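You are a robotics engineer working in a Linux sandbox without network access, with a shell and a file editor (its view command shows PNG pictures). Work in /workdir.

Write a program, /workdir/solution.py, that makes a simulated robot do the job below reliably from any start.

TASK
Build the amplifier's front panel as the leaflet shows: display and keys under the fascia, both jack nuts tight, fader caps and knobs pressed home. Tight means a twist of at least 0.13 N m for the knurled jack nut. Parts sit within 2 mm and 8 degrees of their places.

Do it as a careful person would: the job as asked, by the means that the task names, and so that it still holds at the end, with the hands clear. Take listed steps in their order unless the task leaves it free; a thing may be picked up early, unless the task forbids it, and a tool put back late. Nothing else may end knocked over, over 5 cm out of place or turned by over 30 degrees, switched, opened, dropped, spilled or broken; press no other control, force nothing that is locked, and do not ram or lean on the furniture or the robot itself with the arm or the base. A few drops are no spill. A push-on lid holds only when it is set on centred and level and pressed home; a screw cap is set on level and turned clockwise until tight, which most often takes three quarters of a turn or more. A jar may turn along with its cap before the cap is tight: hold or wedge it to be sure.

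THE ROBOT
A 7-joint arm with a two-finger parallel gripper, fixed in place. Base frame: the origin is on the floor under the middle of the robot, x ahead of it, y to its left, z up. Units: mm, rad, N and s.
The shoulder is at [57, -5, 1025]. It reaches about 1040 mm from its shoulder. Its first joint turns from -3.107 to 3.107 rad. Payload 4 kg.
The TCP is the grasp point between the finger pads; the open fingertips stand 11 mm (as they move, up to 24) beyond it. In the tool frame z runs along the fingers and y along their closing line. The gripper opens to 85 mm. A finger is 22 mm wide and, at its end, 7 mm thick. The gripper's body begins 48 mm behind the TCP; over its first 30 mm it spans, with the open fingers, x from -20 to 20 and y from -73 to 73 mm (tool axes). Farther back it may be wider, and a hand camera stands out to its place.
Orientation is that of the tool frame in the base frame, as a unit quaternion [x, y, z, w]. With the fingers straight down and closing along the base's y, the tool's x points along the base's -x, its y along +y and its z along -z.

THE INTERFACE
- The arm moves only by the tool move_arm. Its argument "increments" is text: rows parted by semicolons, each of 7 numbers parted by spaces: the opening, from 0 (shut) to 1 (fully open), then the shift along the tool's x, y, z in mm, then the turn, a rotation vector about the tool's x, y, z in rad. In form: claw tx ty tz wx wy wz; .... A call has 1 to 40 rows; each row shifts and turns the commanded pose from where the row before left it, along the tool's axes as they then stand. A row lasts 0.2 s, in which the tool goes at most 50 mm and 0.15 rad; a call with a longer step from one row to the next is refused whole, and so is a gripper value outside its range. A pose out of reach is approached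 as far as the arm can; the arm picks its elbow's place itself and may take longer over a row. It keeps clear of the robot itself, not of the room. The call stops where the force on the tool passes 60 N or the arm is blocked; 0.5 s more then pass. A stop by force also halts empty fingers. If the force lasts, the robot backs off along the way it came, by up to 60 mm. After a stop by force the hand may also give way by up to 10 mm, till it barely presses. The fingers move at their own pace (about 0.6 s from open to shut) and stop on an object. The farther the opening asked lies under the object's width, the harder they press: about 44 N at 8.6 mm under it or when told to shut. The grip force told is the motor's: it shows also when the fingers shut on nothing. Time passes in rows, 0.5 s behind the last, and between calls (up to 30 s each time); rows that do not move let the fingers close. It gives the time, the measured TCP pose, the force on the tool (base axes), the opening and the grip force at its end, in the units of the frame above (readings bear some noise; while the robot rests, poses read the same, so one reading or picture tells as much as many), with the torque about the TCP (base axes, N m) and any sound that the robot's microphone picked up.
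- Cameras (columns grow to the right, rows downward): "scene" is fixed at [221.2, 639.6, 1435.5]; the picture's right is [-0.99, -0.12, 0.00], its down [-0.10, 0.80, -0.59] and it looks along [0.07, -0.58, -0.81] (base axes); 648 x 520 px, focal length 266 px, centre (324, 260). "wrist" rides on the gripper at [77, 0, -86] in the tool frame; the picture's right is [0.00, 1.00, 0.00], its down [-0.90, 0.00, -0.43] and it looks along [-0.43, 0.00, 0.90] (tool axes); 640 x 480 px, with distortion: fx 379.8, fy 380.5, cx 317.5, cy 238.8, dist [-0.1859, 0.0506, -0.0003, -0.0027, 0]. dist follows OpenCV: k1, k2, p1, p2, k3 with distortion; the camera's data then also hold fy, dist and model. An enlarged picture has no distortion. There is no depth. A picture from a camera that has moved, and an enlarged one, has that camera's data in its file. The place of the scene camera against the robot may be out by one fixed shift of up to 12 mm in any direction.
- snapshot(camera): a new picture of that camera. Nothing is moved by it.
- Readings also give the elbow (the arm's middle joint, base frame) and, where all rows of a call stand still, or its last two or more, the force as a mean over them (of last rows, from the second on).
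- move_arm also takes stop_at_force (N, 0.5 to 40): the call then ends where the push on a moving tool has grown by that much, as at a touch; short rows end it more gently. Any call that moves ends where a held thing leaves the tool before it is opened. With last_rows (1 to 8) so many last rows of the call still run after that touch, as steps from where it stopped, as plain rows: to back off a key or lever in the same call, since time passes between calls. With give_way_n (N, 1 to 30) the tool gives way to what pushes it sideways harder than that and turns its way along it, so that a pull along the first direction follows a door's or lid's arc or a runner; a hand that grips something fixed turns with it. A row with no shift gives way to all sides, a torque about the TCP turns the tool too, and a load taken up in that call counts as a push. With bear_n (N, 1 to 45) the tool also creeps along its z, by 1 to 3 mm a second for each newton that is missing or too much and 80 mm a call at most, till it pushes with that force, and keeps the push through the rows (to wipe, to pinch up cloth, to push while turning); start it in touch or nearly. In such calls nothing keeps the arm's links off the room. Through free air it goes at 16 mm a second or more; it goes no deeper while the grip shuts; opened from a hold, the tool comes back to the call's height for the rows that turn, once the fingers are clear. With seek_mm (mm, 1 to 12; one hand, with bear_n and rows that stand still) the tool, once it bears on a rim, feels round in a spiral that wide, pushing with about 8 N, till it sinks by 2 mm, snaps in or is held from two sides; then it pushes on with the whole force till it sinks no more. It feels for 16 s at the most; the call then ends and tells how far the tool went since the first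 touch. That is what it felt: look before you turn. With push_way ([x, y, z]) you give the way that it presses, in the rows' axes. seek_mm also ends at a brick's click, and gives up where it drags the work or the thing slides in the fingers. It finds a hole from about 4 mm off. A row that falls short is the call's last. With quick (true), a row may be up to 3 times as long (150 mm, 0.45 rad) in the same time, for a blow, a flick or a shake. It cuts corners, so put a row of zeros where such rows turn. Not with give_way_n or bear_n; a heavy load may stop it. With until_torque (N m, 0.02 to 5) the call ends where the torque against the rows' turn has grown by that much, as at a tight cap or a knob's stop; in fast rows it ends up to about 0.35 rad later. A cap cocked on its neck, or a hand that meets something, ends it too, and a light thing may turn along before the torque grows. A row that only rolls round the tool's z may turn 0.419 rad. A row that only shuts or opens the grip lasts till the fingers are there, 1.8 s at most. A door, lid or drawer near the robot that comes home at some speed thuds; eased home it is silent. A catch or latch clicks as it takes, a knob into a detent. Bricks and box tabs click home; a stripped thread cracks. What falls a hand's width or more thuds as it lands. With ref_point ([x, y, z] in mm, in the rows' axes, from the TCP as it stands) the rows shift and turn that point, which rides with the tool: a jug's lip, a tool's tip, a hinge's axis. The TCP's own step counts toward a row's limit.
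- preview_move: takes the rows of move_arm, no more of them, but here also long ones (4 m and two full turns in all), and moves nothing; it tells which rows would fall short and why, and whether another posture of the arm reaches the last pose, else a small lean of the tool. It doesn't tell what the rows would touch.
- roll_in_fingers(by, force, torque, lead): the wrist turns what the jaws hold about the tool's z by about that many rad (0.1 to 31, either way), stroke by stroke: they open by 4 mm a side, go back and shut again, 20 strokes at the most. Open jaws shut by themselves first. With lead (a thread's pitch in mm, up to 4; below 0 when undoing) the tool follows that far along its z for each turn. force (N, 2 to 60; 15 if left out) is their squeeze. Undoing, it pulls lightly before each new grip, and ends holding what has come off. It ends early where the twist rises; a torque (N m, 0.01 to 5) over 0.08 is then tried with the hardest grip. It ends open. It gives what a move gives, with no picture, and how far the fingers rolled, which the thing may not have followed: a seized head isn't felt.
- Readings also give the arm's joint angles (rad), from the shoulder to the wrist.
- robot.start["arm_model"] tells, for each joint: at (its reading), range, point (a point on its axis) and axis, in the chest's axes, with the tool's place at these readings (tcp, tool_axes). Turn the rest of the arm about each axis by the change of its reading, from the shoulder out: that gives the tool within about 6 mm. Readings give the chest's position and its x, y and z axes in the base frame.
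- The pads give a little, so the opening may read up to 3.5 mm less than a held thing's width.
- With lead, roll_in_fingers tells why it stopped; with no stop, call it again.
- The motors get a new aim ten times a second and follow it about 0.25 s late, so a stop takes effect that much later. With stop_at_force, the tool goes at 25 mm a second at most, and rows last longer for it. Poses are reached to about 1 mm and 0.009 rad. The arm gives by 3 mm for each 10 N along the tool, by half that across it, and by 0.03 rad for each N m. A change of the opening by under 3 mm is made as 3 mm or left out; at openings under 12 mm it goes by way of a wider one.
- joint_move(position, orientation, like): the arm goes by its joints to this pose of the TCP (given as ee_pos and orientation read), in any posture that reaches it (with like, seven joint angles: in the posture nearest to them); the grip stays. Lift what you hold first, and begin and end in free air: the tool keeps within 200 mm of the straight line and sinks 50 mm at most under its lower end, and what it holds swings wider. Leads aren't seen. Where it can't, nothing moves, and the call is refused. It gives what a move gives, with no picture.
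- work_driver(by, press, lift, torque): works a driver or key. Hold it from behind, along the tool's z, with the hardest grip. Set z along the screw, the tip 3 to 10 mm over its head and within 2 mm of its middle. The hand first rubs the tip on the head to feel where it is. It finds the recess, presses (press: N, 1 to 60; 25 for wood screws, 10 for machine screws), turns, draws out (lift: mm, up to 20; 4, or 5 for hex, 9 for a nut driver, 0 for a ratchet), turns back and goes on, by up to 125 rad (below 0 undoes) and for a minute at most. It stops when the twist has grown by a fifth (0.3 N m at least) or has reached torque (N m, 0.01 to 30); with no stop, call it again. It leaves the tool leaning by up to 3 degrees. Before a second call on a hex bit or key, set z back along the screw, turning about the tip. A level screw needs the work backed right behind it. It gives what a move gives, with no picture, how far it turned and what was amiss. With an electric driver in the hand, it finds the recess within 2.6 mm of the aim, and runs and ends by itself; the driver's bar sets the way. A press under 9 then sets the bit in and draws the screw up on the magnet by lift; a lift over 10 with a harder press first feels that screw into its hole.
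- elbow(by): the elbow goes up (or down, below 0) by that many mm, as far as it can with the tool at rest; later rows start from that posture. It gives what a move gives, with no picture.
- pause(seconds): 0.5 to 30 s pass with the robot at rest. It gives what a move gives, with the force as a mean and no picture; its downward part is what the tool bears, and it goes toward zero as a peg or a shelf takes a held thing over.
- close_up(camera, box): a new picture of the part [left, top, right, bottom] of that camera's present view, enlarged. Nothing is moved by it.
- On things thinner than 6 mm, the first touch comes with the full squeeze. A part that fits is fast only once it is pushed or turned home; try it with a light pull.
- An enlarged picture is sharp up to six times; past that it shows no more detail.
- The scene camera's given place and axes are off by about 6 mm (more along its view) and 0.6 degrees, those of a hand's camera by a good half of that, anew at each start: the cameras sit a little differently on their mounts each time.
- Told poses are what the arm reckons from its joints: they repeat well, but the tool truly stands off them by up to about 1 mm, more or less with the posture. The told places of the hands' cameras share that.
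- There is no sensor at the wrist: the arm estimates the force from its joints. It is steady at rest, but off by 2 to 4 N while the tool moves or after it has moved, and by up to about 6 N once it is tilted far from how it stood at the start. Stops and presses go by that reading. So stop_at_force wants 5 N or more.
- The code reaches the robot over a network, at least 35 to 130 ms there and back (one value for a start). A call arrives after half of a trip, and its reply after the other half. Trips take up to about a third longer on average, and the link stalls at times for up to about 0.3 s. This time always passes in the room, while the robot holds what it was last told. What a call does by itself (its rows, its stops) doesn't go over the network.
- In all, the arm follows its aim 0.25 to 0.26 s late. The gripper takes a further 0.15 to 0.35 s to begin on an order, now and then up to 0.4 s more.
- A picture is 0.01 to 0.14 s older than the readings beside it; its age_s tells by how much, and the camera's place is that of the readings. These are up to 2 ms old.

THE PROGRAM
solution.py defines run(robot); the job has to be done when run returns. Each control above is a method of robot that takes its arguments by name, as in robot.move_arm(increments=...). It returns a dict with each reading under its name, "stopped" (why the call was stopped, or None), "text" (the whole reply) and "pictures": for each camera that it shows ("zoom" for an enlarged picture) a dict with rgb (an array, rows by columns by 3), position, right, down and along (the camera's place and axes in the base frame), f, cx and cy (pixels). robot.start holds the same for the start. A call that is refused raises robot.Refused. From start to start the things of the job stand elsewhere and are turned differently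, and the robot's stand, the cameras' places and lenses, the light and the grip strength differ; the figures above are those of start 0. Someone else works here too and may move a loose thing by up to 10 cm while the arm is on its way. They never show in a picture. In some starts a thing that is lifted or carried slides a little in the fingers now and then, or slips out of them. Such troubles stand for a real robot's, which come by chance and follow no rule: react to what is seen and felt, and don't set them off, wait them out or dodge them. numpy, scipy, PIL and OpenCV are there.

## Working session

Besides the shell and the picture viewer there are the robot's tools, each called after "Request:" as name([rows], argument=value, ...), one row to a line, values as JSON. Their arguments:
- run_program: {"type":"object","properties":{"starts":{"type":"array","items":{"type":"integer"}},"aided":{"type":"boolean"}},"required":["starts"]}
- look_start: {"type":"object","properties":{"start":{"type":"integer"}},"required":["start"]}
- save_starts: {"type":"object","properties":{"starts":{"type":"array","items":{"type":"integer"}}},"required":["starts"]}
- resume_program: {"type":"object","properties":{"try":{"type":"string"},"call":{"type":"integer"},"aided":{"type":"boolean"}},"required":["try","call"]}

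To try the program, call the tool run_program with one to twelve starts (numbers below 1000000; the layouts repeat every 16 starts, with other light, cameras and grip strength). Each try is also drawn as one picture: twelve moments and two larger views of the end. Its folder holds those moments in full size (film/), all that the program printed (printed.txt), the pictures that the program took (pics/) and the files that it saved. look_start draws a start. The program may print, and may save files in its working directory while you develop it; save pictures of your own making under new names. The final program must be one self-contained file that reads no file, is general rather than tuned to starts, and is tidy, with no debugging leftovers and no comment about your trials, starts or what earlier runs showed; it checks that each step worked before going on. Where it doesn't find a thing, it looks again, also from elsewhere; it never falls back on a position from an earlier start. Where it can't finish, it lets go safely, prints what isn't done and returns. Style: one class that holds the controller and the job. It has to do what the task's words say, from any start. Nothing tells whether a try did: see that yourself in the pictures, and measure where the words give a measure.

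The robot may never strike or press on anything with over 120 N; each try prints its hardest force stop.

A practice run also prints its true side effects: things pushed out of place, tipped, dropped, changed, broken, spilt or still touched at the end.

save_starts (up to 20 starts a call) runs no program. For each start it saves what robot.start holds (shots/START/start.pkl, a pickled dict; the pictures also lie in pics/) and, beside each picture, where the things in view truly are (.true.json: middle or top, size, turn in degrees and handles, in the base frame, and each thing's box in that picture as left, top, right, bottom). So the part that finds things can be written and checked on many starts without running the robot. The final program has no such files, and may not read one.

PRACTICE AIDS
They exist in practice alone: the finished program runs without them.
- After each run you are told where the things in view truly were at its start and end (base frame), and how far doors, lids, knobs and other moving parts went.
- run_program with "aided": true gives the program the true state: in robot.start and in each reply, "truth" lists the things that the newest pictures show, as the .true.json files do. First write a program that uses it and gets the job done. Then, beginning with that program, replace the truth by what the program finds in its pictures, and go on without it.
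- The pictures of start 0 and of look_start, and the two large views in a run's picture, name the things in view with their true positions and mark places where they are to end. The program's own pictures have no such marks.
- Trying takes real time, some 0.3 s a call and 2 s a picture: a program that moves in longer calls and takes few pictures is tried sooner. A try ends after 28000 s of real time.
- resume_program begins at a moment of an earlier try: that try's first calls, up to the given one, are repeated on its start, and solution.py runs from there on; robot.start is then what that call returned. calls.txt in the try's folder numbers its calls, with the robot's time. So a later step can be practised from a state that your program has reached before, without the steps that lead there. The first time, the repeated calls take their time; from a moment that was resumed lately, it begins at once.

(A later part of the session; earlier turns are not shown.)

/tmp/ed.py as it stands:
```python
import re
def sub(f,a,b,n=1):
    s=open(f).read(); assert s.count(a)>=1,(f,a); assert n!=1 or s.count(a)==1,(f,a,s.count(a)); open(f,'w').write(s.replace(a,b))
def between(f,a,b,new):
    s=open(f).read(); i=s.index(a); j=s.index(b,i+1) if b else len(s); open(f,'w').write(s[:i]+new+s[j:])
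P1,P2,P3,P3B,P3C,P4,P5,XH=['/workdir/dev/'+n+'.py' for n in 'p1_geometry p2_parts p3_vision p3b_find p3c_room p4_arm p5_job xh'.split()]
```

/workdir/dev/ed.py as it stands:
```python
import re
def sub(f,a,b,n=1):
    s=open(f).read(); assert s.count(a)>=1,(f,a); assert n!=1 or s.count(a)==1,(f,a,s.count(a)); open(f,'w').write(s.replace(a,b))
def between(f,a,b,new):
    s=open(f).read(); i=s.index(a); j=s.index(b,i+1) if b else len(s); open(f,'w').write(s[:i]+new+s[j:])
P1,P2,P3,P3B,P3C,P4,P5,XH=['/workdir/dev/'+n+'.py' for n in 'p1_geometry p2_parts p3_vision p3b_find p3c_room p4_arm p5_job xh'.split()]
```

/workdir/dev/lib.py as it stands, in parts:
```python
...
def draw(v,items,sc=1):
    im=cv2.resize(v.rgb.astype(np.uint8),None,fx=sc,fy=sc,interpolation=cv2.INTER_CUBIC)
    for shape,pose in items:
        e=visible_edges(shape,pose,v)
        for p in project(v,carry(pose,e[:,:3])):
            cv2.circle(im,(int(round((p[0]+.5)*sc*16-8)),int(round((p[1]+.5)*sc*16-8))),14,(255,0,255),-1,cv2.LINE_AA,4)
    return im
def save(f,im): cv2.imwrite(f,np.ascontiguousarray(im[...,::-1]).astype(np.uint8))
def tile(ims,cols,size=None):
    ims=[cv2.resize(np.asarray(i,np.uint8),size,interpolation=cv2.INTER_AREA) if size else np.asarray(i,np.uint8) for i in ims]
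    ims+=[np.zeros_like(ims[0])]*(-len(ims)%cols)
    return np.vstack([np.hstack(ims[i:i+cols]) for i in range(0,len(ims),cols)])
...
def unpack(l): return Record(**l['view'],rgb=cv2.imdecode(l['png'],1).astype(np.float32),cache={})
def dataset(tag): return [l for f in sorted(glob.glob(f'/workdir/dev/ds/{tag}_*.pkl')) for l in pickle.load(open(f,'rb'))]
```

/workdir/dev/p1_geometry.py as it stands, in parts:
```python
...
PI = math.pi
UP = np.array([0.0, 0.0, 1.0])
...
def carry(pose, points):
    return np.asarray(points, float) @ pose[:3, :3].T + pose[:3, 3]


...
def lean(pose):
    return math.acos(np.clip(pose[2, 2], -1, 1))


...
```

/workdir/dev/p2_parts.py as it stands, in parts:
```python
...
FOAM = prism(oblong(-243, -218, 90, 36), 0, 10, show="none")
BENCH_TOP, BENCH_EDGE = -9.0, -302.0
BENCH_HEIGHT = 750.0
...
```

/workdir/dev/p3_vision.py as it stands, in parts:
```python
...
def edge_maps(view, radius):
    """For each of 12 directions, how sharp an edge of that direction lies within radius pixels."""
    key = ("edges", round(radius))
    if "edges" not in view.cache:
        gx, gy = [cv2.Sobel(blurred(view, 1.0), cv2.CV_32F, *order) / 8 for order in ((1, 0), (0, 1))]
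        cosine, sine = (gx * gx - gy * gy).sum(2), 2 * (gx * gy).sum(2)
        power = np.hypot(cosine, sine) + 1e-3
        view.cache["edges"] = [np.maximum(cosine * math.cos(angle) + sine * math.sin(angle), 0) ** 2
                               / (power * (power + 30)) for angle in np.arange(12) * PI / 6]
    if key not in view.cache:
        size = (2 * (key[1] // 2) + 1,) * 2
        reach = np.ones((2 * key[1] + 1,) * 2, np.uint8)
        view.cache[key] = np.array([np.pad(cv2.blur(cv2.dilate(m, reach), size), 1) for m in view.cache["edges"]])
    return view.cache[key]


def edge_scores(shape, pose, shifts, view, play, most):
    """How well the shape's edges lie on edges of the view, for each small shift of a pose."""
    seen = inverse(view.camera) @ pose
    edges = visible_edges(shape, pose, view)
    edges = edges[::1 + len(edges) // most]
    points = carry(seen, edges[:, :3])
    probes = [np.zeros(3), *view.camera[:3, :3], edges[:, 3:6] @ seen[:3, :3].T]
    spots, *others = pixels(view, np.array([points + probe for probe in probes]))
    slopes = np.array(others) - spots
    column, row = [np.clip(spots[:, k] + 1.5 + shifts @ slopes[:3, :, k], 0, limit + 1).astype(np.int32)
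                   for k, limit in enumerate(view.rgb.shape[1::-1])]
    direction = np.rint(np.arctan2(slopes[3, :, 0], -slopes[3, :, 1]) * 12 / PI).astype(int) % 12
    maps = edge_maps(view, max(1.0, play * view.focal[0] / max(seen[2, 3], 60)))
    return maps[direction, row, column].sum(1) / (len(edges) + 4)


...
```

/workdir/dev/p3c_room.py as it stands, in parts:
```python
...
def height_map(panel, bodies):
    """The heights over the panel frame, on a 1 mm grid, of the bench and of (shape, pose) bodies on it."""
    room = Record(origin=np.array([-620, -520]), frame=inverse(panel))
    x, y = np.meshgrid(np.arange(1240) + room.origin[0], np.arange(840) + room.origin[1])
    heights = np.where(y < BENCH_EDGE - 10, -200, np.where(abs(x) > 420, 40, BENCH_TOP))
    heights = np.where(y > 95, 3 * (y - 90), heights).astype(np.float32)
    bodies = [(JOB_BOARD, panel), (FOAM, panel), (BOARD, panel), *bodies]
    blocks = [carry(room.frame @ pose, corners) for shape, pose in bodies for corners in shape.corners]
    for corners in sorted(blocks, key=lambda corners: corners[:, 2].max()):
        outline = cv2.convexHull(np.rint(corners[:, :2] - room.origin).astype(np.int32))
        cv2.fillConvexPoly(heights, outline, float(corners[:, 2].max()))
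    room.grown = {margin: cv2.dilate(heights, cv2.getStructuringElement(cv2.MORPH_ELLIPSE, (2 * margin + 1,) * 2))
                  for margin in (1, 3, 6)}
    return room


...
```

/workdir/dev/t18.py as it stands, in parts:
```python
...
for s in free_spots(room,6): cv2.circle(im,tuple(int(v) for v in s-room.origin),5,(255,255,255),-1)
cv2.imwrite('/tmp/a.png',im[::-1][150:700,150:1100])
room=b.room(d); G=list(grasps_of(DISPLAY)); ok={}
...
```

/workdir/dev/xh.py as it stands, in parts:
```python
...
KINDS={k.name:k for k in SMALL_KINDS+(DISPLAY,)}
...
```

```bash
cd /workdir; dmesg 2>/dev/null | grep -i "killed process" | tail -2; cat > /tmp/e1.py <<'E'
exec(open('/workdir/dev/ed.py').read())
sub(P3,'''        view.cache["edges"] = [np.maximum(cosine * math.cos(angle) + sine * math.sin(angle), 0) ** 2
                               / (power * (power + 30)) for angle in np.arange(12) * PI / 6]''','''        view.cache["edges"] = [np.rint(255 * np.maximum(cosine * math.cos(angle) + sine * math.sin(angle), 0) ** 2
                                       / (power * (power + 30))).astype(np.uint8) for angle in np.arange(12) * PI / 6]''')
sub(P3,"return maps[direction, row, column].sum(1) / (len(edges) + 4)","return maps[direction, row, column].sum(1) / 255 / (len(edges) + 4)")
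sub(P3C,"heights = np.where(y > 95, 3 * (y - 90), heights)","heights = np.where((y > 95) & (x > LEAFLET_LEFT), 3 * (y - 90), heights)")
sub(P2,"BENCH_TOP, BENCH_EDGE = -9.0, -302.0","BENCH_TOP, BENCH_EDGE, LEAFLET_LEFT = -9.0, -302.0, -185.0")
E
python /tmp/e1.py; cat > dev/t19.py <<'E'
exec(open('/workdir/dev/lib.py').read())
# held estimate and prior against the truth (which is rounded to 1 mm), in tool axes
import sys
NAME={'display':'display module','jack nut':'knurled jack nut'}
def true_of(l):
    k=KINDS[l['kind']]; c=carry(l['prior'],k.size[2]/2*UP)
    T=[t for t in l['truth'] if t['name']==NAME.get(k.name,k.name)]
    return min(T,key=lambda t:np.linalg.norm(t['centre']-c),default=None)
if __name__=='__main__':
  for i,l in enumerate(dataset('held')):
    if l['run'][:3]<'020': continue
    t=true_of(l); k=KINDS[l['kind']]; R=l['view']['tool'][:3,:3]
    if not t: print(i,l['run'],k.name,'no truth'); continue
    e=[(carry(l[w],k.size[2]/2*UP)-t['centre'])@R for w in('prior','pose')]; tl=[math.degrees(lean(l[w])) for w in('prior','pose')]
    if max(abs(e[0]).max(),abs(e[1]).max())>1.7 or max(abs(np.array(tl)-t['tilt']))>3: print(i,l['run'][4:],l['view']['call'],k.name[:4],'prior',e[0].round(1),'%.0f'%tl[0],'found',e[1].round(1),'%.0f'%tl[1],'true',t['tilt'])
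E
timeout 300 python dev/t19.py
```

```text
32 start33 45 disp prior [ 4.4 -0.7  1.6] 0 found [ 0.5 -0.6  0.1] 13 true 13
45 start33 563 tone prior [-1.2 -0.1  0.4] 0 found [-1.9  0.3  0. ] 0 true 0
46 start33 574 tone prior [-1.8  0.7  1. ] 0 found [-1.8  0.7  0.9] 0 true 0
50 start36 45 disp prior [ 0.2 -0.7  0.9] 39 found [-0.2 -0.9  0.3] 35 true 34
66 start36 648 tone prior [ 26.8  15.  -30.3] 0 found [ 27.2  15.  -30.1] 0 true 0
67 020_start36 volume knob no truth
77 start37 408 fade prior [-0.6 -0.1  1.8] 0 found [-0.6 -0.1  1.8] 0 true 1
84 start37 630 tone prior [ 25.6  15.6 -30.6] 0 found [ 23.9  15.6 -23.5] 1 true 0
102 start39 684 volu prior [-0.7 -0.   1.5] 0 found [-2.8  0.   2.2] 9 true 0
103 start39 694 volu prior [-3.4  0.4  2. ] 0 found [-3.3  0.5  2. ] 0 true 9
105 start40 77 key  prior [-1.7 -1.3  0.3] 0 found [-1.5 -0.9  0.4] 0 true 0
108 start40 167 key  prior [-1.9  0.1  0.9] 0 found [-2.   0.5  0.8] 0 true 0
110 start40 269 jack prior [-2.2 -0.7  0.7] 0 found [-2.1 -0.4  0.7] 0 true 0
113 start40 424 fade prior [-1.7  1.3  0.4] 0 found [-1.7  1.8  0.4] 0 true 0
115 start40 490 fade prior [-1.9  0.3  0.8] 0 found [-1.9  0.8  0.7] 0 true 0
119 start40 615 tone prior [ 24.5  14.  -30.3] 0 found [ 24.6  14.4 -26.4] 0 true 0
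120 020_start40 volume knob no truth
138 start44 42 disp prior [-1.9  1.1  1.6] 0 found [-2.3  1.3  1.2] 0 true 0
155 start44 701 volu prior [1.6 0.1 0.5] 0 found [ 0.9 -0.2  0.9] 1 true 180
156 start44 713 volu prior [ 0.8 -1.   0.4] 0 found [ 0.7 -1.   0.4] 0 true 178
157 start44 769 volu prior [ 1.1 -1.   0.6] 0 found [ 1.  -1.   0.7] 0 true 179
158 start44 816 volu prior [ 0.2 -0.3  0.1] 0 found [ 0.2 -0.2  0.1] 0 true 179
159 start44 835 volu prior [ 1.2 -0.8  0.2] 0 found [ 0.4 -1.1  0.7] 1 true 180
160 start44 844 volu prior [ 0.5 -0.4  0.7] 0 found [ 0.5 -0.5  0.7] 0 true 179
161 start44 901 volu prior [-0.2 -0.5  0.3] 0 found [-0.2 -0.5  0.3] 0 true 179
162 start44 954 volu prior [ 0.6 -0.5  0.5] 0 found [ 0.6 -0.5  0.5] 0 true 179
163 start44 976 volu prior [ 0.6 -0.6 -0.3] 0 found [ 0.4 -0.7 -0.4] 0 true 180
164 start44 986 volu prior [ 1.  -0.8 -0.1] 0 found [ 0.6 -1.1  0.6] 1 true 180
165 start44 1048 volu prior [ 0.6 -0.8  1.1] 0 found [ 0.5 -0.9  1. ] 0 true 179
166 start44 1096 volu prior [ 0.7 -0.4  1.2] 0 found [ 0.7 -0.4  1.2] 0 true 179
167 start44 1120 volu prior [ 0.7 -0.8 -0.4] 0 found [-0.1 -1.1  0.5] 1 true 180
168 start44 1131 volu prior [ 0.5 -1.1  1.1] 0 found [ 0.5 -1.2  1.1] 0 true 179
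169 start44 1188 volu prior [ 0.3 -1.   0.8] 0 found [ 0.3 -1.   0.8] 0 true 179
170 start44 1239 volu prior [ 0.5 -0.4  1. ] 0 found [ 0.4 -0.4  1. ] 0 true 179
171 start44 1258 volu prior [ 0.5 -1.   0.2] 0 found [-0.2 -1.3  0.7] 1 true 180
172 start44 1269 volu prior [-0.4 -1.2  0.5] 0 found [-0.4 -1.3  0.5] 0 true 179
173 start44 1330 volu prior [-0.2 -1.5  0.9] 0 found [-0.  -1.4  0.2] 1 true 179
174 start44 1378 volu prior [ 1.  -0.3  0.3] 0 found [ 0.9 -0.3  0.3] 0 true 179
175 start44 1396 volu prior [ 0.2 -0.3  0.1] 0 found [ 0.4 -0.5  0.1] 0 true 180
176 start44 1408 volu prior [ 0.9 -0.7  0.5] 0 found [ 0.9 -0.7  0.4] 0 true 180
177 start44 1462 volu prior [ 0.2 -1.1  0.6] 0 found [ 0.2 -1.1  0.6] 0 true 180
178 start44 1513 volu prior [1.  0.1 0.6] 0 found [0.8 0.1 0.6] 0 true 179
179 start44 1535 volu prior [ 1.2 -0.8 -0.2] 0 found [ 1.2 -1.  -0.2] 0 true 179
180 start44 1545 volu prior [ 0.9 -0.8  0.6] 0 found [ 0.8 -0.8  0.5] 0 true 180
181 start44 1600 volu prior [ 0.8 -0.9  0.1] 0 found [ 0.8 -0.9  0. ] 0 true 180
182 start44 1645 volu prior [0.7 0.2 0.1] 0 found [-0.6  0.2  1.5] 1 true 180
```

```bash
cd /workdir; cat > dev/sh2.py <<'E'
exec(open('/workdir/dev/lib.py').read())
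import sys
D=dataset(sys.argv[1]); ims=[]
for i in map(int,sys.argv[2:]):
    l=D[i]; v=unpack(l); im=draw(v,[(KINDS[l['kind']].shape,l['pose'])] if 'pose' in l else []); cv2.putText(im,str(i),(5,22),0,.8,(255,255,0),2); ims.append(im)
save('/tmp/a.png',tile(ims,min(len(ims),3),(533,400)))
E
python dev/sh2.py held 84 119 66 102 67 155; grep -A22 "^== 16" runs/020_start37/notes.txt | grep -v " id " | cut -c1-250
```

```text
== 16 red tone knob call 619 log 129 t 984.0 cpu 41
  plan 0.32 18 lean 0.00 0.00 roll -0.01 -0.58 tip [0.  0.  6.5] to [ 86. -22.  40.]
  take 0.71 [-0.3   0.53  0.01]
  grip 18.1 [ 0.52 -0.    0.62  0.    0.17 -0.  ] [0.4, 1.1, 0.2]
  held 0.22 [-0.13  0.07 -0.04  0.71  0.55  0.06] slid 0.62 [ -1.71  -0.03   7.09   0.02 -20.47  -0.2 ]
  SLID
  panel 0.74 100 [ 0.2   2.69  0.77 -0.4  -0.39  0.44]
  push 0.4,-1.0,17.2 F0,0,0 | -0.6,0.1,15.5 F0,-0,1 | -0.3,0.6,13.6 F1,-1,1 | 0.8,0.4,12.8 F0,-2,3 | 0.6,0.1,12.8 F2,-1,5 | 0.6,0.1,12.8 F1,-2,9 | 0.6,0.1,12.8 F1,-3,12
  push 0.6,0.1,12.8 F1,-3,12 | 1.2,0.8,12.2 F-0,-3,15 | 3.8,2.4,10.1 F3,0,16 | 5.3,2.0,4.0 F4,-1,14 | 5.3,2.0,4.0 F3,-3,20 | 5.3,2.0,4.0 F1,-3,24 | 5.3,2.0,3.8 F0,-5,30 | 5.6,2.0,2.7 F1,-4,31
  panel 0.81 35 [ 0.59  1.49 -0.44  0.01  0.58  0.58]
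  check 0.13 [ 0.01  0.01 -0.68 -0.16  0.29  0.  ]
  posture [-0.77  0.02 -0.74 -0.02  0.15  0.   -0.11]
stock sil-vol(233,37)0.78
stock sil-vol(233,36)0.87
stock bla-fad(-383,-157)0.26 sil-vol(232,37)0.79
```

View /tmp/a.png

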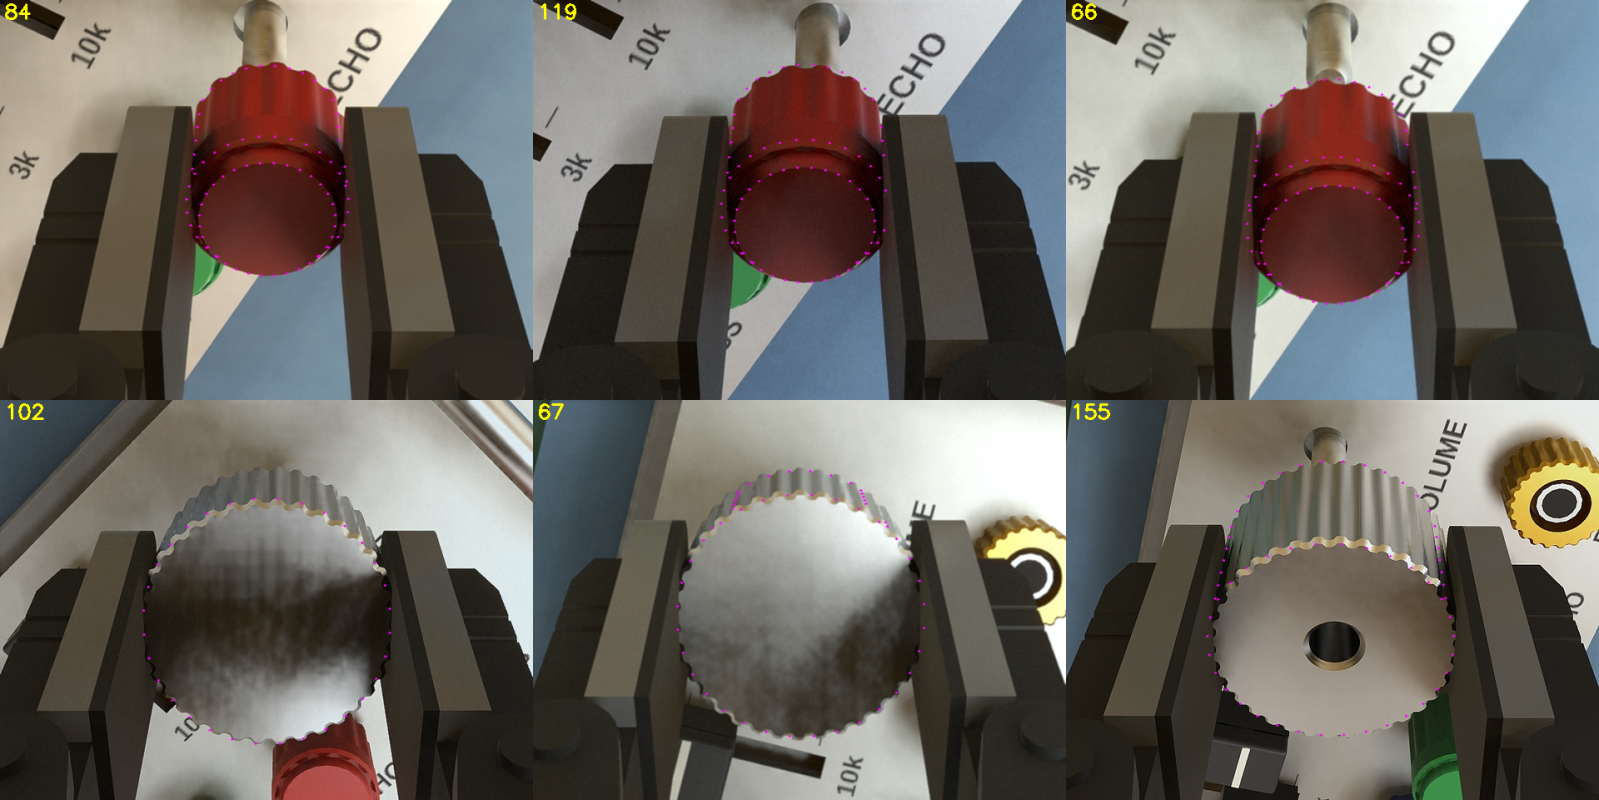

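```bash
cd /workdir; grep -h -B1 SLID runs/020_start{32,33,36,37,39,40,42,47}/notes.txt runs/017*/notes.txt | grep held | sed 's/  */ /g'; cat > dev/t20.py <<'E'
import sys,glob,re,numpy as np
for d in sorted(glob.glob(f'/workdir/runs/{sys.argv[1]}*')):
    out=[];prev=''
    for l in open(d+'/notes.txt'):
        w=l.split()
        if w and w[0]=='==' : out.append('|')
        if l.startswith('  panel'):
            v=[float(x) for x in re.findall(r'-?[\d.]+',l.split('[')[1])]; out.append('%d,%d'%(round(v[0]*10),round(v[1]*10))+('*' if float(w[1])<.7 else ''))
    if len(out)>3: print(d[-2:],' '.join(out[:62]))
E
python dev/t20.py 020
```

```text
 held 0.50 [-0.6 -0.03 -0.2 -0.47 2.47 0.83] slid 0.65 [ -3.41 0.11 -1.88 1.26 -230.72 2.77]
 held 0.48 [-0.53 -0.1 -0.23 1.43 -2. 0.71] slid 0.62 [-0.57 -0.16 -0.61 -1.67 65.18 3.81]
 held 0.52 [-0.11 0. -0.04 -0.59 -0.16 0.38] slid 0.66 [-0.62 0.16 0.53 -0.92 1. 1.15]
 held 0.48 [-0.24 0.04 -0.11 -0.03 0.64 -0.06] slid 0.64 [-1.59 0.01 1.53 0.04 27.42 0.01]
 held 0.74 [-0.15 0.14 -0.03 0.44 0.74 -0. ] slid 0.85 [-1.06 0.12 1.33 -0.33 18.23 -0.22]
 held 0.22 [-0.13 0.07 -0.04 0.71 0.55 0.06] slid 0.62 [ -1.71 -0.03 7.09 0.02 -20.47 -0.2 ]
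 held 0.44 [-0.1 0.08 -0.09 0.9 0.12 0.07] slid 0.69 [ -2.03 0.05 0.7 0.12 -157.56 -0.02]
 held 0.23 [ 0.53 0.11 0.18 -0.31 -1.47 0.11] slid 0.76 [ 0.18 0.41 3.83 2.66 -2.16 -0.4 ]
 held 0.52 [ 0.23 0.03 0.08 0.22 -2.41 0.2 ] slid 0.62 [-0.74 0.04 0.95 -0.71 14.59 0.04]
 held 0.77 [-0.13 0.38 -0.1 -0.77 0.64 2.06] slid 0.92 [ 0.53 0.35 -0.98 1.47 43.27 2.21]
33 | -2,-1 0,-4 -1,-4 | 4,-8 2,-4 | -3,0 2,-3 | -1,3 2,-2 | 0,4 2,-1 | -2,0 0,-5 | 4,-8 | 6,4 8,-2 | 5,16 -2,4 | 2,6 2,7 | -1,14 3,8 | 1,13 1,12 | 0,15 2,11 | 2,18 0,15 | 6,13 6,14 6,12 | 6,16 5,13 | 7,20 6,12 | 8,22 6,23 5,23
36 | -1,-7 -1,-8 -3,-7 | -2,-6 -2,-5 | 0,-2 -1,-6 | 2,-3 0,-3 | 1,2 1,-3 | -3,-8 -4,-9 | -5,-13 | -2,-12 -3,-17 | 0,6 2,2 | -6,-8 -5,-8 | -2,-4 -4,-7 | -1,-2 -4,-2 | -1,1 -3,1 | -1,3 -3,3 | -1,0 -2,-3 | 1,4 -1,0 | 1,9 0,3 | 0,13 -3,9 -3,12 -2,13 -1,14 0,17 -1,17
37 | 2,-4 -1,-4 | 1,-4 3,-3 | 2,-1 2,-3 | 1,0 4,-1 | 1,0 3,-1 | -2,-5 -1,-6 | 0,-7 | -3,-4 -3,0 | 0,21 -1,11 | -4,11 -3,12 -2,11 | 0,16 -1,12 | -2,17 -2,14 | 1,16 -1,20 | 1,20 -1,19 | 0,18 1,18 | 2,23 0,17 | 2,27 6,15
39 | -3,-5 0,-4 | 2,-6 2,-7 | 0,-2 1,-2 | -1,1 2,-3 | -1,1 5,-2 | -5,-7 1,-10 | 3,-10 | 8,-1 6,-4 | 7,18 8,9 | 6,7 8,5 | 10,12 9,6 | 7,14 11,10 | 10,14 10,13 | 10,15 9,14 | 16,14 13,12 | 16,17 12,19 14,12 | 15,20 13,13 | 12,21 -1,18 11,19
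40 | 8,2 12,4 | 4,4 7,5 | 2,1 9,7 | 0,1 9,4 | 0,0 7,-3 | 2,7 13,6 | 6,13 | 12,6 16,6 | 8,-13 12,-17* | 16,3 18,2 | 12,-6 17,0 | 14,-10 19,-6 | 14,-10 21,-4 | 14,-14 19,-6 | 14,-4 15,-5 | 13,-10 16,-10 | 11,-12 16,-11 | 20,-17 21,-9 23,-9
42 | -1,-4 -2,-2 | 2,-6 -1,-5 | 2,-3 1,-4 | 3,-4 3,-2 | 1,-2 2,-2 | -4,-5 -4,-4 | -4,-6 | 2,-10 2,-11 | 3,-2 4,-1 | -2,-7 -2,-7 | -2,-6 0,-7 | 1,-7 -2,-5 | 5,-4 1,-6 | 4,-5 2,-3 | 3,-4 2,-4 | 5,-2 2,-4 | 6,3 3,-3 | 5,2 0,0
44 | -4,-6* -4,-8 | -1,-4 -2,-7 | 1,-1 0,-4 | -1,-2 2,-4 | 0,2 1,-1 | -5,-6 -6,-12 | -2,-9 | 1,0 0,-2 | 2,22 2,14 | -2,14 0,12 | 2,18 3,11 | 2,18 1,15 | 5,22 2,18 | 2,25 0,17 | 7,22 6,16 | 10,25 9,18 | 10,27 10,28 7,17 | 6,32 4,32 8,31 6,3* 6,32 5,3* 6,-1* 5,-1* 7,-2* 5,-1*
47 | -1,0 -1,-1 | -2,-1 0,0 | -2,0 0,0 | -3,1 0,-1 | -5,3 -1,0 | -7,1 -1,0 | -3,0 | -1,3 -2,-1 -3,-3 0,-2 -1,0
```

```bash
cd /workdir && ls dev runs | head -100 && wc -l dev/p*.py dev/x*.py && cat dev/mk.sh && cat dev/ed.py
```

```text
dev:
P_board.pkl
P_fascia.pkl
base.py
brief.py
data5.pkl
ds
e1.py
e2.py
e3.py
e4.py
e5.py
ed.py
fit0.py
g1.py
g2.py
g3.py
harvest.py
lib.py
mk.sh
mkstate.py
mont.py
old_p3.txt
p1_geometry.py
p2_parts.py
p3_vision.py
p3b_find.py
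p3c_room.py
p4_arm.py
p5_job.py
parts0.pkl
parts5.pkl
recal.py
res.py
sh2.py
show.py
state.txt
sv
t1.py
t10.py
t11.py
t12.py
t13.py
t14.py
t15.py
t16.py
t17.py
t18.py
t19.py
t2.py
t20.py
t3.py
t4.py
t5.py
t6.py
t7.py
t8.py
t9.py
vis0.py
x1.py
x2.py
x3.py
x4.py
x5.py
xa.py
xd.py
xh.py
xr.py

runs:
002_start1
003_start5
004_start5
005_start5
006_start5
007_start0
007_start5
008_start9
009_start16
009_start17
009_start18
009_start19
009_start20
009_start21
009_start22
009_start23
010_start21
011_start21
012_start21
013_start21
014_start20
014_start21
014_start25
015_start25
016_start16
016_start20
016_start25
017_start16
017_start25
017_start28
   176 dev/p1_geometry.py
   104 dev/p2_parts.py
   256 dev/p3_vision.py
   247 dev/p3b_find.py
    81 dev/p3c_room.py
   224 dev/p4_arm.py
   553 dev/p5_job.py
    17 dev/x1.py
    40 dev/x2.py
    86 dev/x3.py
    20 dev/x4.py
    71 dev/x5.py
     2 dev/xa.py
     2 dev/xd.py
    58 dev/xh.py
     3 dev/xr.py
  1940 total
cd /workdir; cat dev/p[0-9]*_*.py dev/xh.py dev/$1.py > solution.py; python -c "import ast;ast.parse(open('solution.py').read())"
import re
def sub(f,a,b,n=1):
    s=open(f).read(); assert s.count(a)>=1,(f,a); assert n!=1 or s.count(a)==1,(f,a,s.count(a)); open(f,'w').write(s.replace(a,b))
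def between(f,a,b,new):
    s=open(f).read(); i=s.index(a); j=s.index(b,i+1) if b else len(s); open(f,'w').write(s[:i]+new+s[j:])
P1,P2,P3,P3B,P3C,P4,P5,XH=['/workdir/dev/'+n+'.py' for n in 'p1_geometry p2_parts p3_vision p3b_find p3c_room p4_arm p5_job xh'.split()]
```

```bash
cd /workdir && cat dev/p1_geometry.py dev/p2_parts.py
```

```text
"""Assemble the amplifier's front panel as its leaflet shows.

The hand camera does the measuring: edge models of the parts are fitted to its
pictures. The "panel frame" lies under the middle of the control board, on the
blue job board, with x to the right of the lettering and y to its top.
Lengths are in mm; poses are 4 x 4 matrices.
"""
import functools
import itertools
import math
import re
from types import SimpleNamespace as Record

import cv2
import numpy as np
from scipy.optimize import least_squares
from scipy.spatial.transform import Rotation

PI = math.pi
UP = np.array([0.0, 0.0, 1.0])


# ---------------------------------------------------------------- rigid motions

def rigid(axes=np.eye(3), origin=(0, 0, 0)):
    pose = np.eye(4)
    pose[:3, :3], pose[:3, 3] = axes, origin
    return pose


def shift(x=0.0, y=0.0, z=0.0):
    return rigid(origin=(x, y, z))


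def turn(x=0.0, y=0.0, z=0.0):
    return rigid(cv2.Rodrigues(np.array([x, y, z], float))[0])


def inverse(pose):
    return rigid(pose[:3, :3].T, -pose[:3, :3].T @ pose[:3, 3])


def carry(pose, points):
    return np.asarray(points, float) @ pose[:3, :3].T + pose[:3, 3]


def motion(six):
    return shift(*six[:3]) @ turn(*six[3:])


def six_of(pose):
    return np.r_[pose[:3, 3], Rotation.from_matrix(pose[:3, :3]).as_rotvec()]


def heading(pose):
    return math.atan2(pose[1, 0], pose[0, 0])


def lean(pose):
    return math.acos(np.clip(pose[2, 2], -1, 1))


def wrap(angle, period=2 * PI):
    return (angle + period / 2) % period - period / 2


def unit(vectors):
    return vectors / (np.linalg.norm(vectors, axis=-1, keepdims=True) + 1e-9)


# ---------------------------------------------------------------- edge models
# A shape holds edge samples and convex hulls. An edge sample is a row of: point,
# tangent, the normals of its two faces, whether it shows only as a silhouette,
# whether it is brighter outside (1), inside (-1) or either (0), and its radius.

def oblong(x, y, length, width):
    return np.array([[-1, -1], [1, -1], [1, 1], [-1, 1]]) * [length / 2, width / 2] + [x, y]


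def disc(x, y, diameter, sides=None):
    sides = sides or (12 if diameter < 12 else 32)
    angle = np.arange(sides) * 2 * PI / sides
    return np.c_[np.cos(angle), np.sin(angle)] * diameter / 2 / math.cos(PI / sides) + [x, y]


def samples(start, end, face_a, face_b, pitch, smooth=0, sign=0, radius=0.0):
    count = max(1, round(np.linalg.norm(end - start) / pitch))
    share = (np.arange(count) + 0.7) / (count + 0.4)
    rest = np.r_[unit(end - start), face_a, face_b, smooth, sign, radius]
    return np.c_[start + share[:, None] * (end - start), np.tile(rest, (count, 1))]


def mark(outline, z, sign, pitch=3.0, facing=UP):
    """A line on a level face: a hole's rim or the border of a print."""
    corners = np.c_[outline, np.full(len(outline), z)]
    edges = [samples(a, b, facing, facing, pitch, sign=sign)
             for a, b in zip(corners, np.roll(corners, -1, 0))]
    return Record(edges=np.vstack(edges), hulls=[], corners=[])


def prism(outline, foot, top, pitch=3.0, show="all", sign=0, radius=0.0):
    """An upright convex body; show is "all" its edges, its "outline", its "top" rim or "none"."""
    low = np.c_[outline, np.full(len(outline), foot)]
    high = low + (top - foot) * UP
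    sides = unit(np.cross(np.roll(low, -1, 0) - low, UP))
    hull = np.vstack([np.c_[sides, (sides * low).sum(1)], [0, 0, 1, top], [0, 0, -1, -foot]])
    edges = [np.zeros((0, 15))]
    smooth = show == "outline"
    for i in range(len(outline) if show != "none" else 0):
        edges.append(samples(high[i - 1], high[i], UP, sides[i - 1], pitch, smooth, sign, radius))
        if show != "top":
            edges.append(samples(low[i - 1], low[i], -UP, sides[i - 1], pitch, smooth, 0, radius))
            edges.append(samples(low[i], high[i], sides[i - 1], sides[i], pitch, smooth or len(outline) > 4,
                                 0, radius * (len(outline) == 4)))
    return Record(edges=np.vstack(edges), hulls=[hull], corners=[np.vstack([low, high])])


def joined(*shapes):
    return Record(edges=np.vstack([s.edges for s in shapes]), hulls=[h for s in shapes for h in s.hulls],
                  corners=[c for s in shapes for c in s.corners])


def moved(hulls, pose):
    normals = [h[:, :3] @ pose[:3, :3].T for h in hulls]
    return [np.c_[n, h[:, 3] + n @ pose[:3, 3]] for n, h in zip(normals, hulls)]


def placed(shape, pose):
    """The shape, moved to a pose."""
    edges = shape.edges.copy()
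    edges[:, :12] = (edges[:, :12].reshape(-1, 3) @ pose[:3, :3].T).reshape(-1, 12)
    edges[:, :3] += pose[:3, 3]
    return Record(edges=edges, hulls=moved(shape.hulls, pose), corners=[carry(pose, c) for c in shape.corners])


def hidden(points, eye, hulls):
    """Which points have one of the hulls between them and the eye."""
    result = np.zeros(len(points), bool)
    for hull in hulls:
        depth = hull[:, 3] - 0.15 - points @ hull[:, :3].T
        rate = (eye - points) @ hull[:, :3].T
        share = depth / np.where(np.abs(rate) < 1e-9, 1e-9, rate)
        enter = np.where(rate < -1e-9, share, 0).max(1).clip(0)
        leave = np.where(rate > -1e-9, share, 1).min(1).clip(None, 1)
        result |= enter < leave
    return result


def seen_from(eye, edges, hulls):
    """The edge samples that show from the eye, each moved to where its rounded edge appears."""
    sight, face_a, face_b = unit(eye - edges[:, :3]), edges[:, 6:9], edges[:, 9:12]
    a, b = (sight * face_a).sum(1) > 0.1, (sight * face_b).sum(1) > 0.1
    shown = np.where(edges[:, 12] > 0, a ^ b, a | b)
    shown[shown] = ~hidden(edges[shown, :3], eye, hulls)
    edges, outward = edges[shown], (face_a + face_b)[shown]
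    grazing = np.cross(edges[:, 3:6], sight[shown])
    bulge = unit(np.where((a ^ b)[shown, None], grazing * (grazing * outward).sum(1, keepdims=True), outward))
    edges[:, :3] += edges[:, 14:] * (bulge - outward)
    return edges


def tip_reach(opening):
    """How far the fingertips stand beyond the TCP at an opening."""
    return math.sqrt(57.5 ** 2 - (opening / 2 - 5.5) ** 2) - 33.3


def finger_hulls(opening, margin):
    """Bounds of the pads, the fingers behind them, their links and the palm, in the tool frame."""
    tip, half = tip_reach(opening), opening / 2
    blocks = [(38, -55, 55, -90, -56)]
    for side in (-1, 1):
        blocks += [(11.5, side * (half + 0.3), side * (half + 7), tip - 38, tip),
                   (8.5, side * (half + 6), side * (half + 14), tip - 38, tip - 5),
                   (20, side * (half + 2), side * (half + 39), -60, tip - 36)]
    return [prism(oblong(0, (a + b) / 2, 2 * (x + margin), abs(b - a) + 2 * margin), foot - margin, top + margin,
                  show="none").hulls[0] for x, a, b, foot, top in blocks]
# ---------------------------------------------------------------- the product

FRONT_ROW, BACK_ROW, FADER_ROW = -22.0, 22.0, 20.0
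KEY_PLACES = {"blue": (-82, FRONT_ROW), "green": (-56, FRONT_ROW), "yellow": (-30, FRONT_ROW),
              "white": (-4, FRONT_ROW), "red": (-124, BACK_ROW)}
TONE_PLACES = {"blue": (26, FRONT_ROW), "green": (56, FRONT_ROW), "red": (86, FRONT_ROW)}
VOLUME_PLACE = (112, 19)
JACK_PLACES = ((-116, FRONT_ROW), (116, FRONT_ROW))
FADER_PLACES = ((-25, 26), (-1, 18), (23, 13), (47, 20), (71, 28))
DISPLAY_PLACE = (-74, BACK_ROW)
RAIL_TOP, STEM_TOP, SOCKET_TOP, JACK_TOP, LEVER_TOP, SHAFT_TOP = 35.8, 35.9, 33.6, 47.2, 49.9, 55.0
PLATE, HANDLE_X, HANDLE_Y, HANDLE_TOP = 3.0, 150.0, 32.0, 35.0


def board_shape():
    bodies = [prism(oblong(0, 0, 336, 104), 0, 8, 16, "top"),
              prism(oblong(0, 0, 300, 84), 8, 21, show="none"),
              prism(oblong(*DISPLAY_PLACE, 60, 12), 21, SOCKET_TOP, show="none")]
    for side in (-1, 1):
        bodies.append(prism(oblong(side * 150.5, 0, 9, 84), 8, RAIL_TOP, 8, "top"))
    for x, y in FADER_PLACES:
        bodies += [prism(oblong(x, FADER_ROW, 8.7, 39.8), 21, 31.8, 5, "top", -1),
                   prism(oblong(x, y, 1.8, 4.8), 31.8, LEVER_TOP, show="none")]
    for place in KEY_PLACES.values():
        bodies += [prism(oblong(*place, 13, 13), 21, 26.3, 5, "top"),
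                   prism(oblong(*place, 3.9, 3.9), 26.3, STEM_TOP, 2, "top", -1)]
    for place in (*TONE_PLACES.values(), VOLUME_PLACE):
        bodies += [prism(disc(*place, 15.2, 16), 21, 35.6, show="top", sign=-1),
                   prism(disc(*place, 6), 35.6, SHAFT_TOP - 1, show="none"),
                   mark(disc(*place, 4.15, 8), SHAFT_TOP, -1)]
    for place in JACK_PLACES:
        bodies += [prism(oblong(*place, 15.9, 15.9), 21, RAIL_TOP, 5, "top"),
                   prism(disc(*place, 9.4), RAIL_TOP, JACK_TOP - 0.5, show="none"),
                   mark(disc(*place, 5.8), JACK_TOP, 1)]
    return joined(*bodies)


def fascia_shape():
    holes = [oblong(*place, 15.6, 15.6) for place in KEY_PLACES.values()]
    holes += [oblong(x, FADER_ROW, 4.05, 33.8) for x, _ in FADER_PLACES]
    holes += [disc(*place, 7.4) for place in (*TONE_PLACES.values(), VOLUME_PLACE)]
    holes += [disc(*place, 10.8) for place in JACK_PLACES] + [oblong(*DISPLAY_PLACE, 68.1, 24.6)]
    bodies = [prism(oblong(0, 0, 320, 88), 0, PLATE, 5, "top")] + [mark(h, PLATE, 0, 4) for h in holes]
    for side in (-1, 1):
        x = side * HANDLE_X
        bodies += [prism(oblong(x, 0, 9, 73), HANDLE_TOP - 9, HANDLE_TOP, show="none")]
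        bodies += [prism(disc(x, y, 9), PLATE, HANDLE_TOP, show="none") for y in (-HANDLE_Y, HANDLE_Y)]
    return joined(*bodies)


BOARD, FASCIA = board_shape(), fascia_shape()
FASCIA_SEAT = shift(z=RAIL_TOP)
COVERED_BOARD = joined(BOARD, placed(FASCIA, FASCIA_SEAT), prism(oblong(0, 0, 320, 88), 8, RAIL_TOP + PLATE, show="none"))
JOB_BOARD = prism(oblong(0, -95, 716, 336), -9, 0, show="none")
FOAM = prism(oblong(-243, -218, 90, 36), 0, 10, show="none")
BENCH_TOP, BENCH_EDGE, LEAFLET_LEFT = -9.0, -302.0, -185.0
BENCH_HEIGHT = 750.0

# Log ratios to the job board's blue: red over green, blue over green, and brightness.
COLOURS = {"red": (1.0, -0.18, -0.35), "green": (-0.4, -0.55, -0.4), "blue": (-0.15, 0.33, -0.25),
           "yellow": (0.35, -0.95, 0.05), "brass": (0.3, -0.6, -0.15), "white": (0.2, -0.2, 0.35),
           "silver": (0.2, -0.22, 0.2), "black": (0.12, -0.14, -0.5)}


def underside(outline):
    return mark(outline[::-1], 0, -1, 1.5, -UP)


# Each kind of loose part stands on z = 0 of its own frame. It is held between its middle and pinch;
# symmetry is the turn about z that leaves it the same (0: any); rests are the turns that lay it on
# its other faces. In the panel frame, it meets what takes it at the height peg and is home at seat.
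UPRIGHT, ON_SIDE, ON_END, ON_HEAD = (0, 0, 0), (PI / 2, 0, 0), (0, PI / 2, 0), (PI, 0, 0)
KEY = Record(
    name="key cap", size=(14, 14, 18), middle=9, pinch=12.5, symmetry=PI / 2, rests=[(1.66, 0, 0), ON_HEAD],
    peg=STEM_TOP, seat=28.8, colours=list(KEY_PLACES),
    shape=joined(prism(oblong(0, 0, 17.2, 17.2), 0, 1.3, 2, "outline"),
                 prism(oblong(0, 0, 13.9, 13.9), 1.3, 6.9, 2, "top"),
                 prism(oblong(0, 0, 13, 13), 6.9, 18, 2), underside(oblong(0, 0, 5, 5))))
NUT = Record(
    name="jack nut", size=(18, 18, 9), middle=4.5, pinch=4.5, symmetry=0, rests=[ON_SIDE],
    peg=JACK_TOP, seat=RAIL_TOP + PLATE, colours=["brass"],
    shape=joined(prism(disc(0, 0, 17.4), 0, 9.2), mark(disc(0, 0, 10.65, 24), 9.2, 1),
                 underside(disc(0, 0, 10.65, 24))))
FADER = Record(
    name="fader cap", size=(12, 16, 14), middle=7, pinch=8.5, symmetry=PI, rests=[ON_SIDE, ON_END, ON_HEAD],
    peg=LEVER_TOP, seat=39.9, colours=["black"],
    shape=joined(prism(oblong(0, 0, 11.9, 16), 0, 9.55, 2), prism(oblong(0, 0, 11.1, 15.25), 9.55, 14.1, 2, "outline"),
                 mark(oblong(0, 0, 11, 1.5), 14.29, -1, 1.5)))
TONE = Record(
    name="tone knob", size=(18, 18, 19), middle=9.5, pinch=10.5, symmetry=0, rests=[ON_SIDE, ON_HEAD],
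    peg=SHAFT_TOP, seat=40.0, colours=list(TONE_PLACES),
    shape=joined(prism(disc(0, 0, 18.2), 0, 16.2), prism(disc(0, 0, 15), 16.2, 19, show="top"),
                 underside(disc(0, 0, 7))))
VOLUME = Record(
    name="volume knob", size=(32, 32, 20), middle=10, pinch=11, symmetry=0, rests=[ON_SIDE, ON_HEAD],
    peg=SHAFT_TOP, seat=40.0, colours=["silver"],
    shape=joined(prism(disc(0, 0, 31.6), 0, 20), underside(disc(0, 0, 7))))
DISPLAY_BODY = prism(oblong(0, 0, 66, 22), 9, 17, radius=1.0)
DISPLAY = Record(
    name="display", size=(66, 22, 17), middle=12.85, pinch=11, symmetry=2 * PI, rests=[(1.53, 0, 0), (-1.53, 0, 0)],
    peg=SOCKET_TOP, seat=24.9, colours=["black"],
    shape=joined(DISPLAY_BODY, mark(oblong(0, 0, 60, 18), 17.3, 1),
                 *[prism(disc(x, 0, 2), 0, 9, show="outline") for x in (-25, 25)]))
SMALL_KINDS = (KEY, NUT, FADER, TONE, VOLUME)
```

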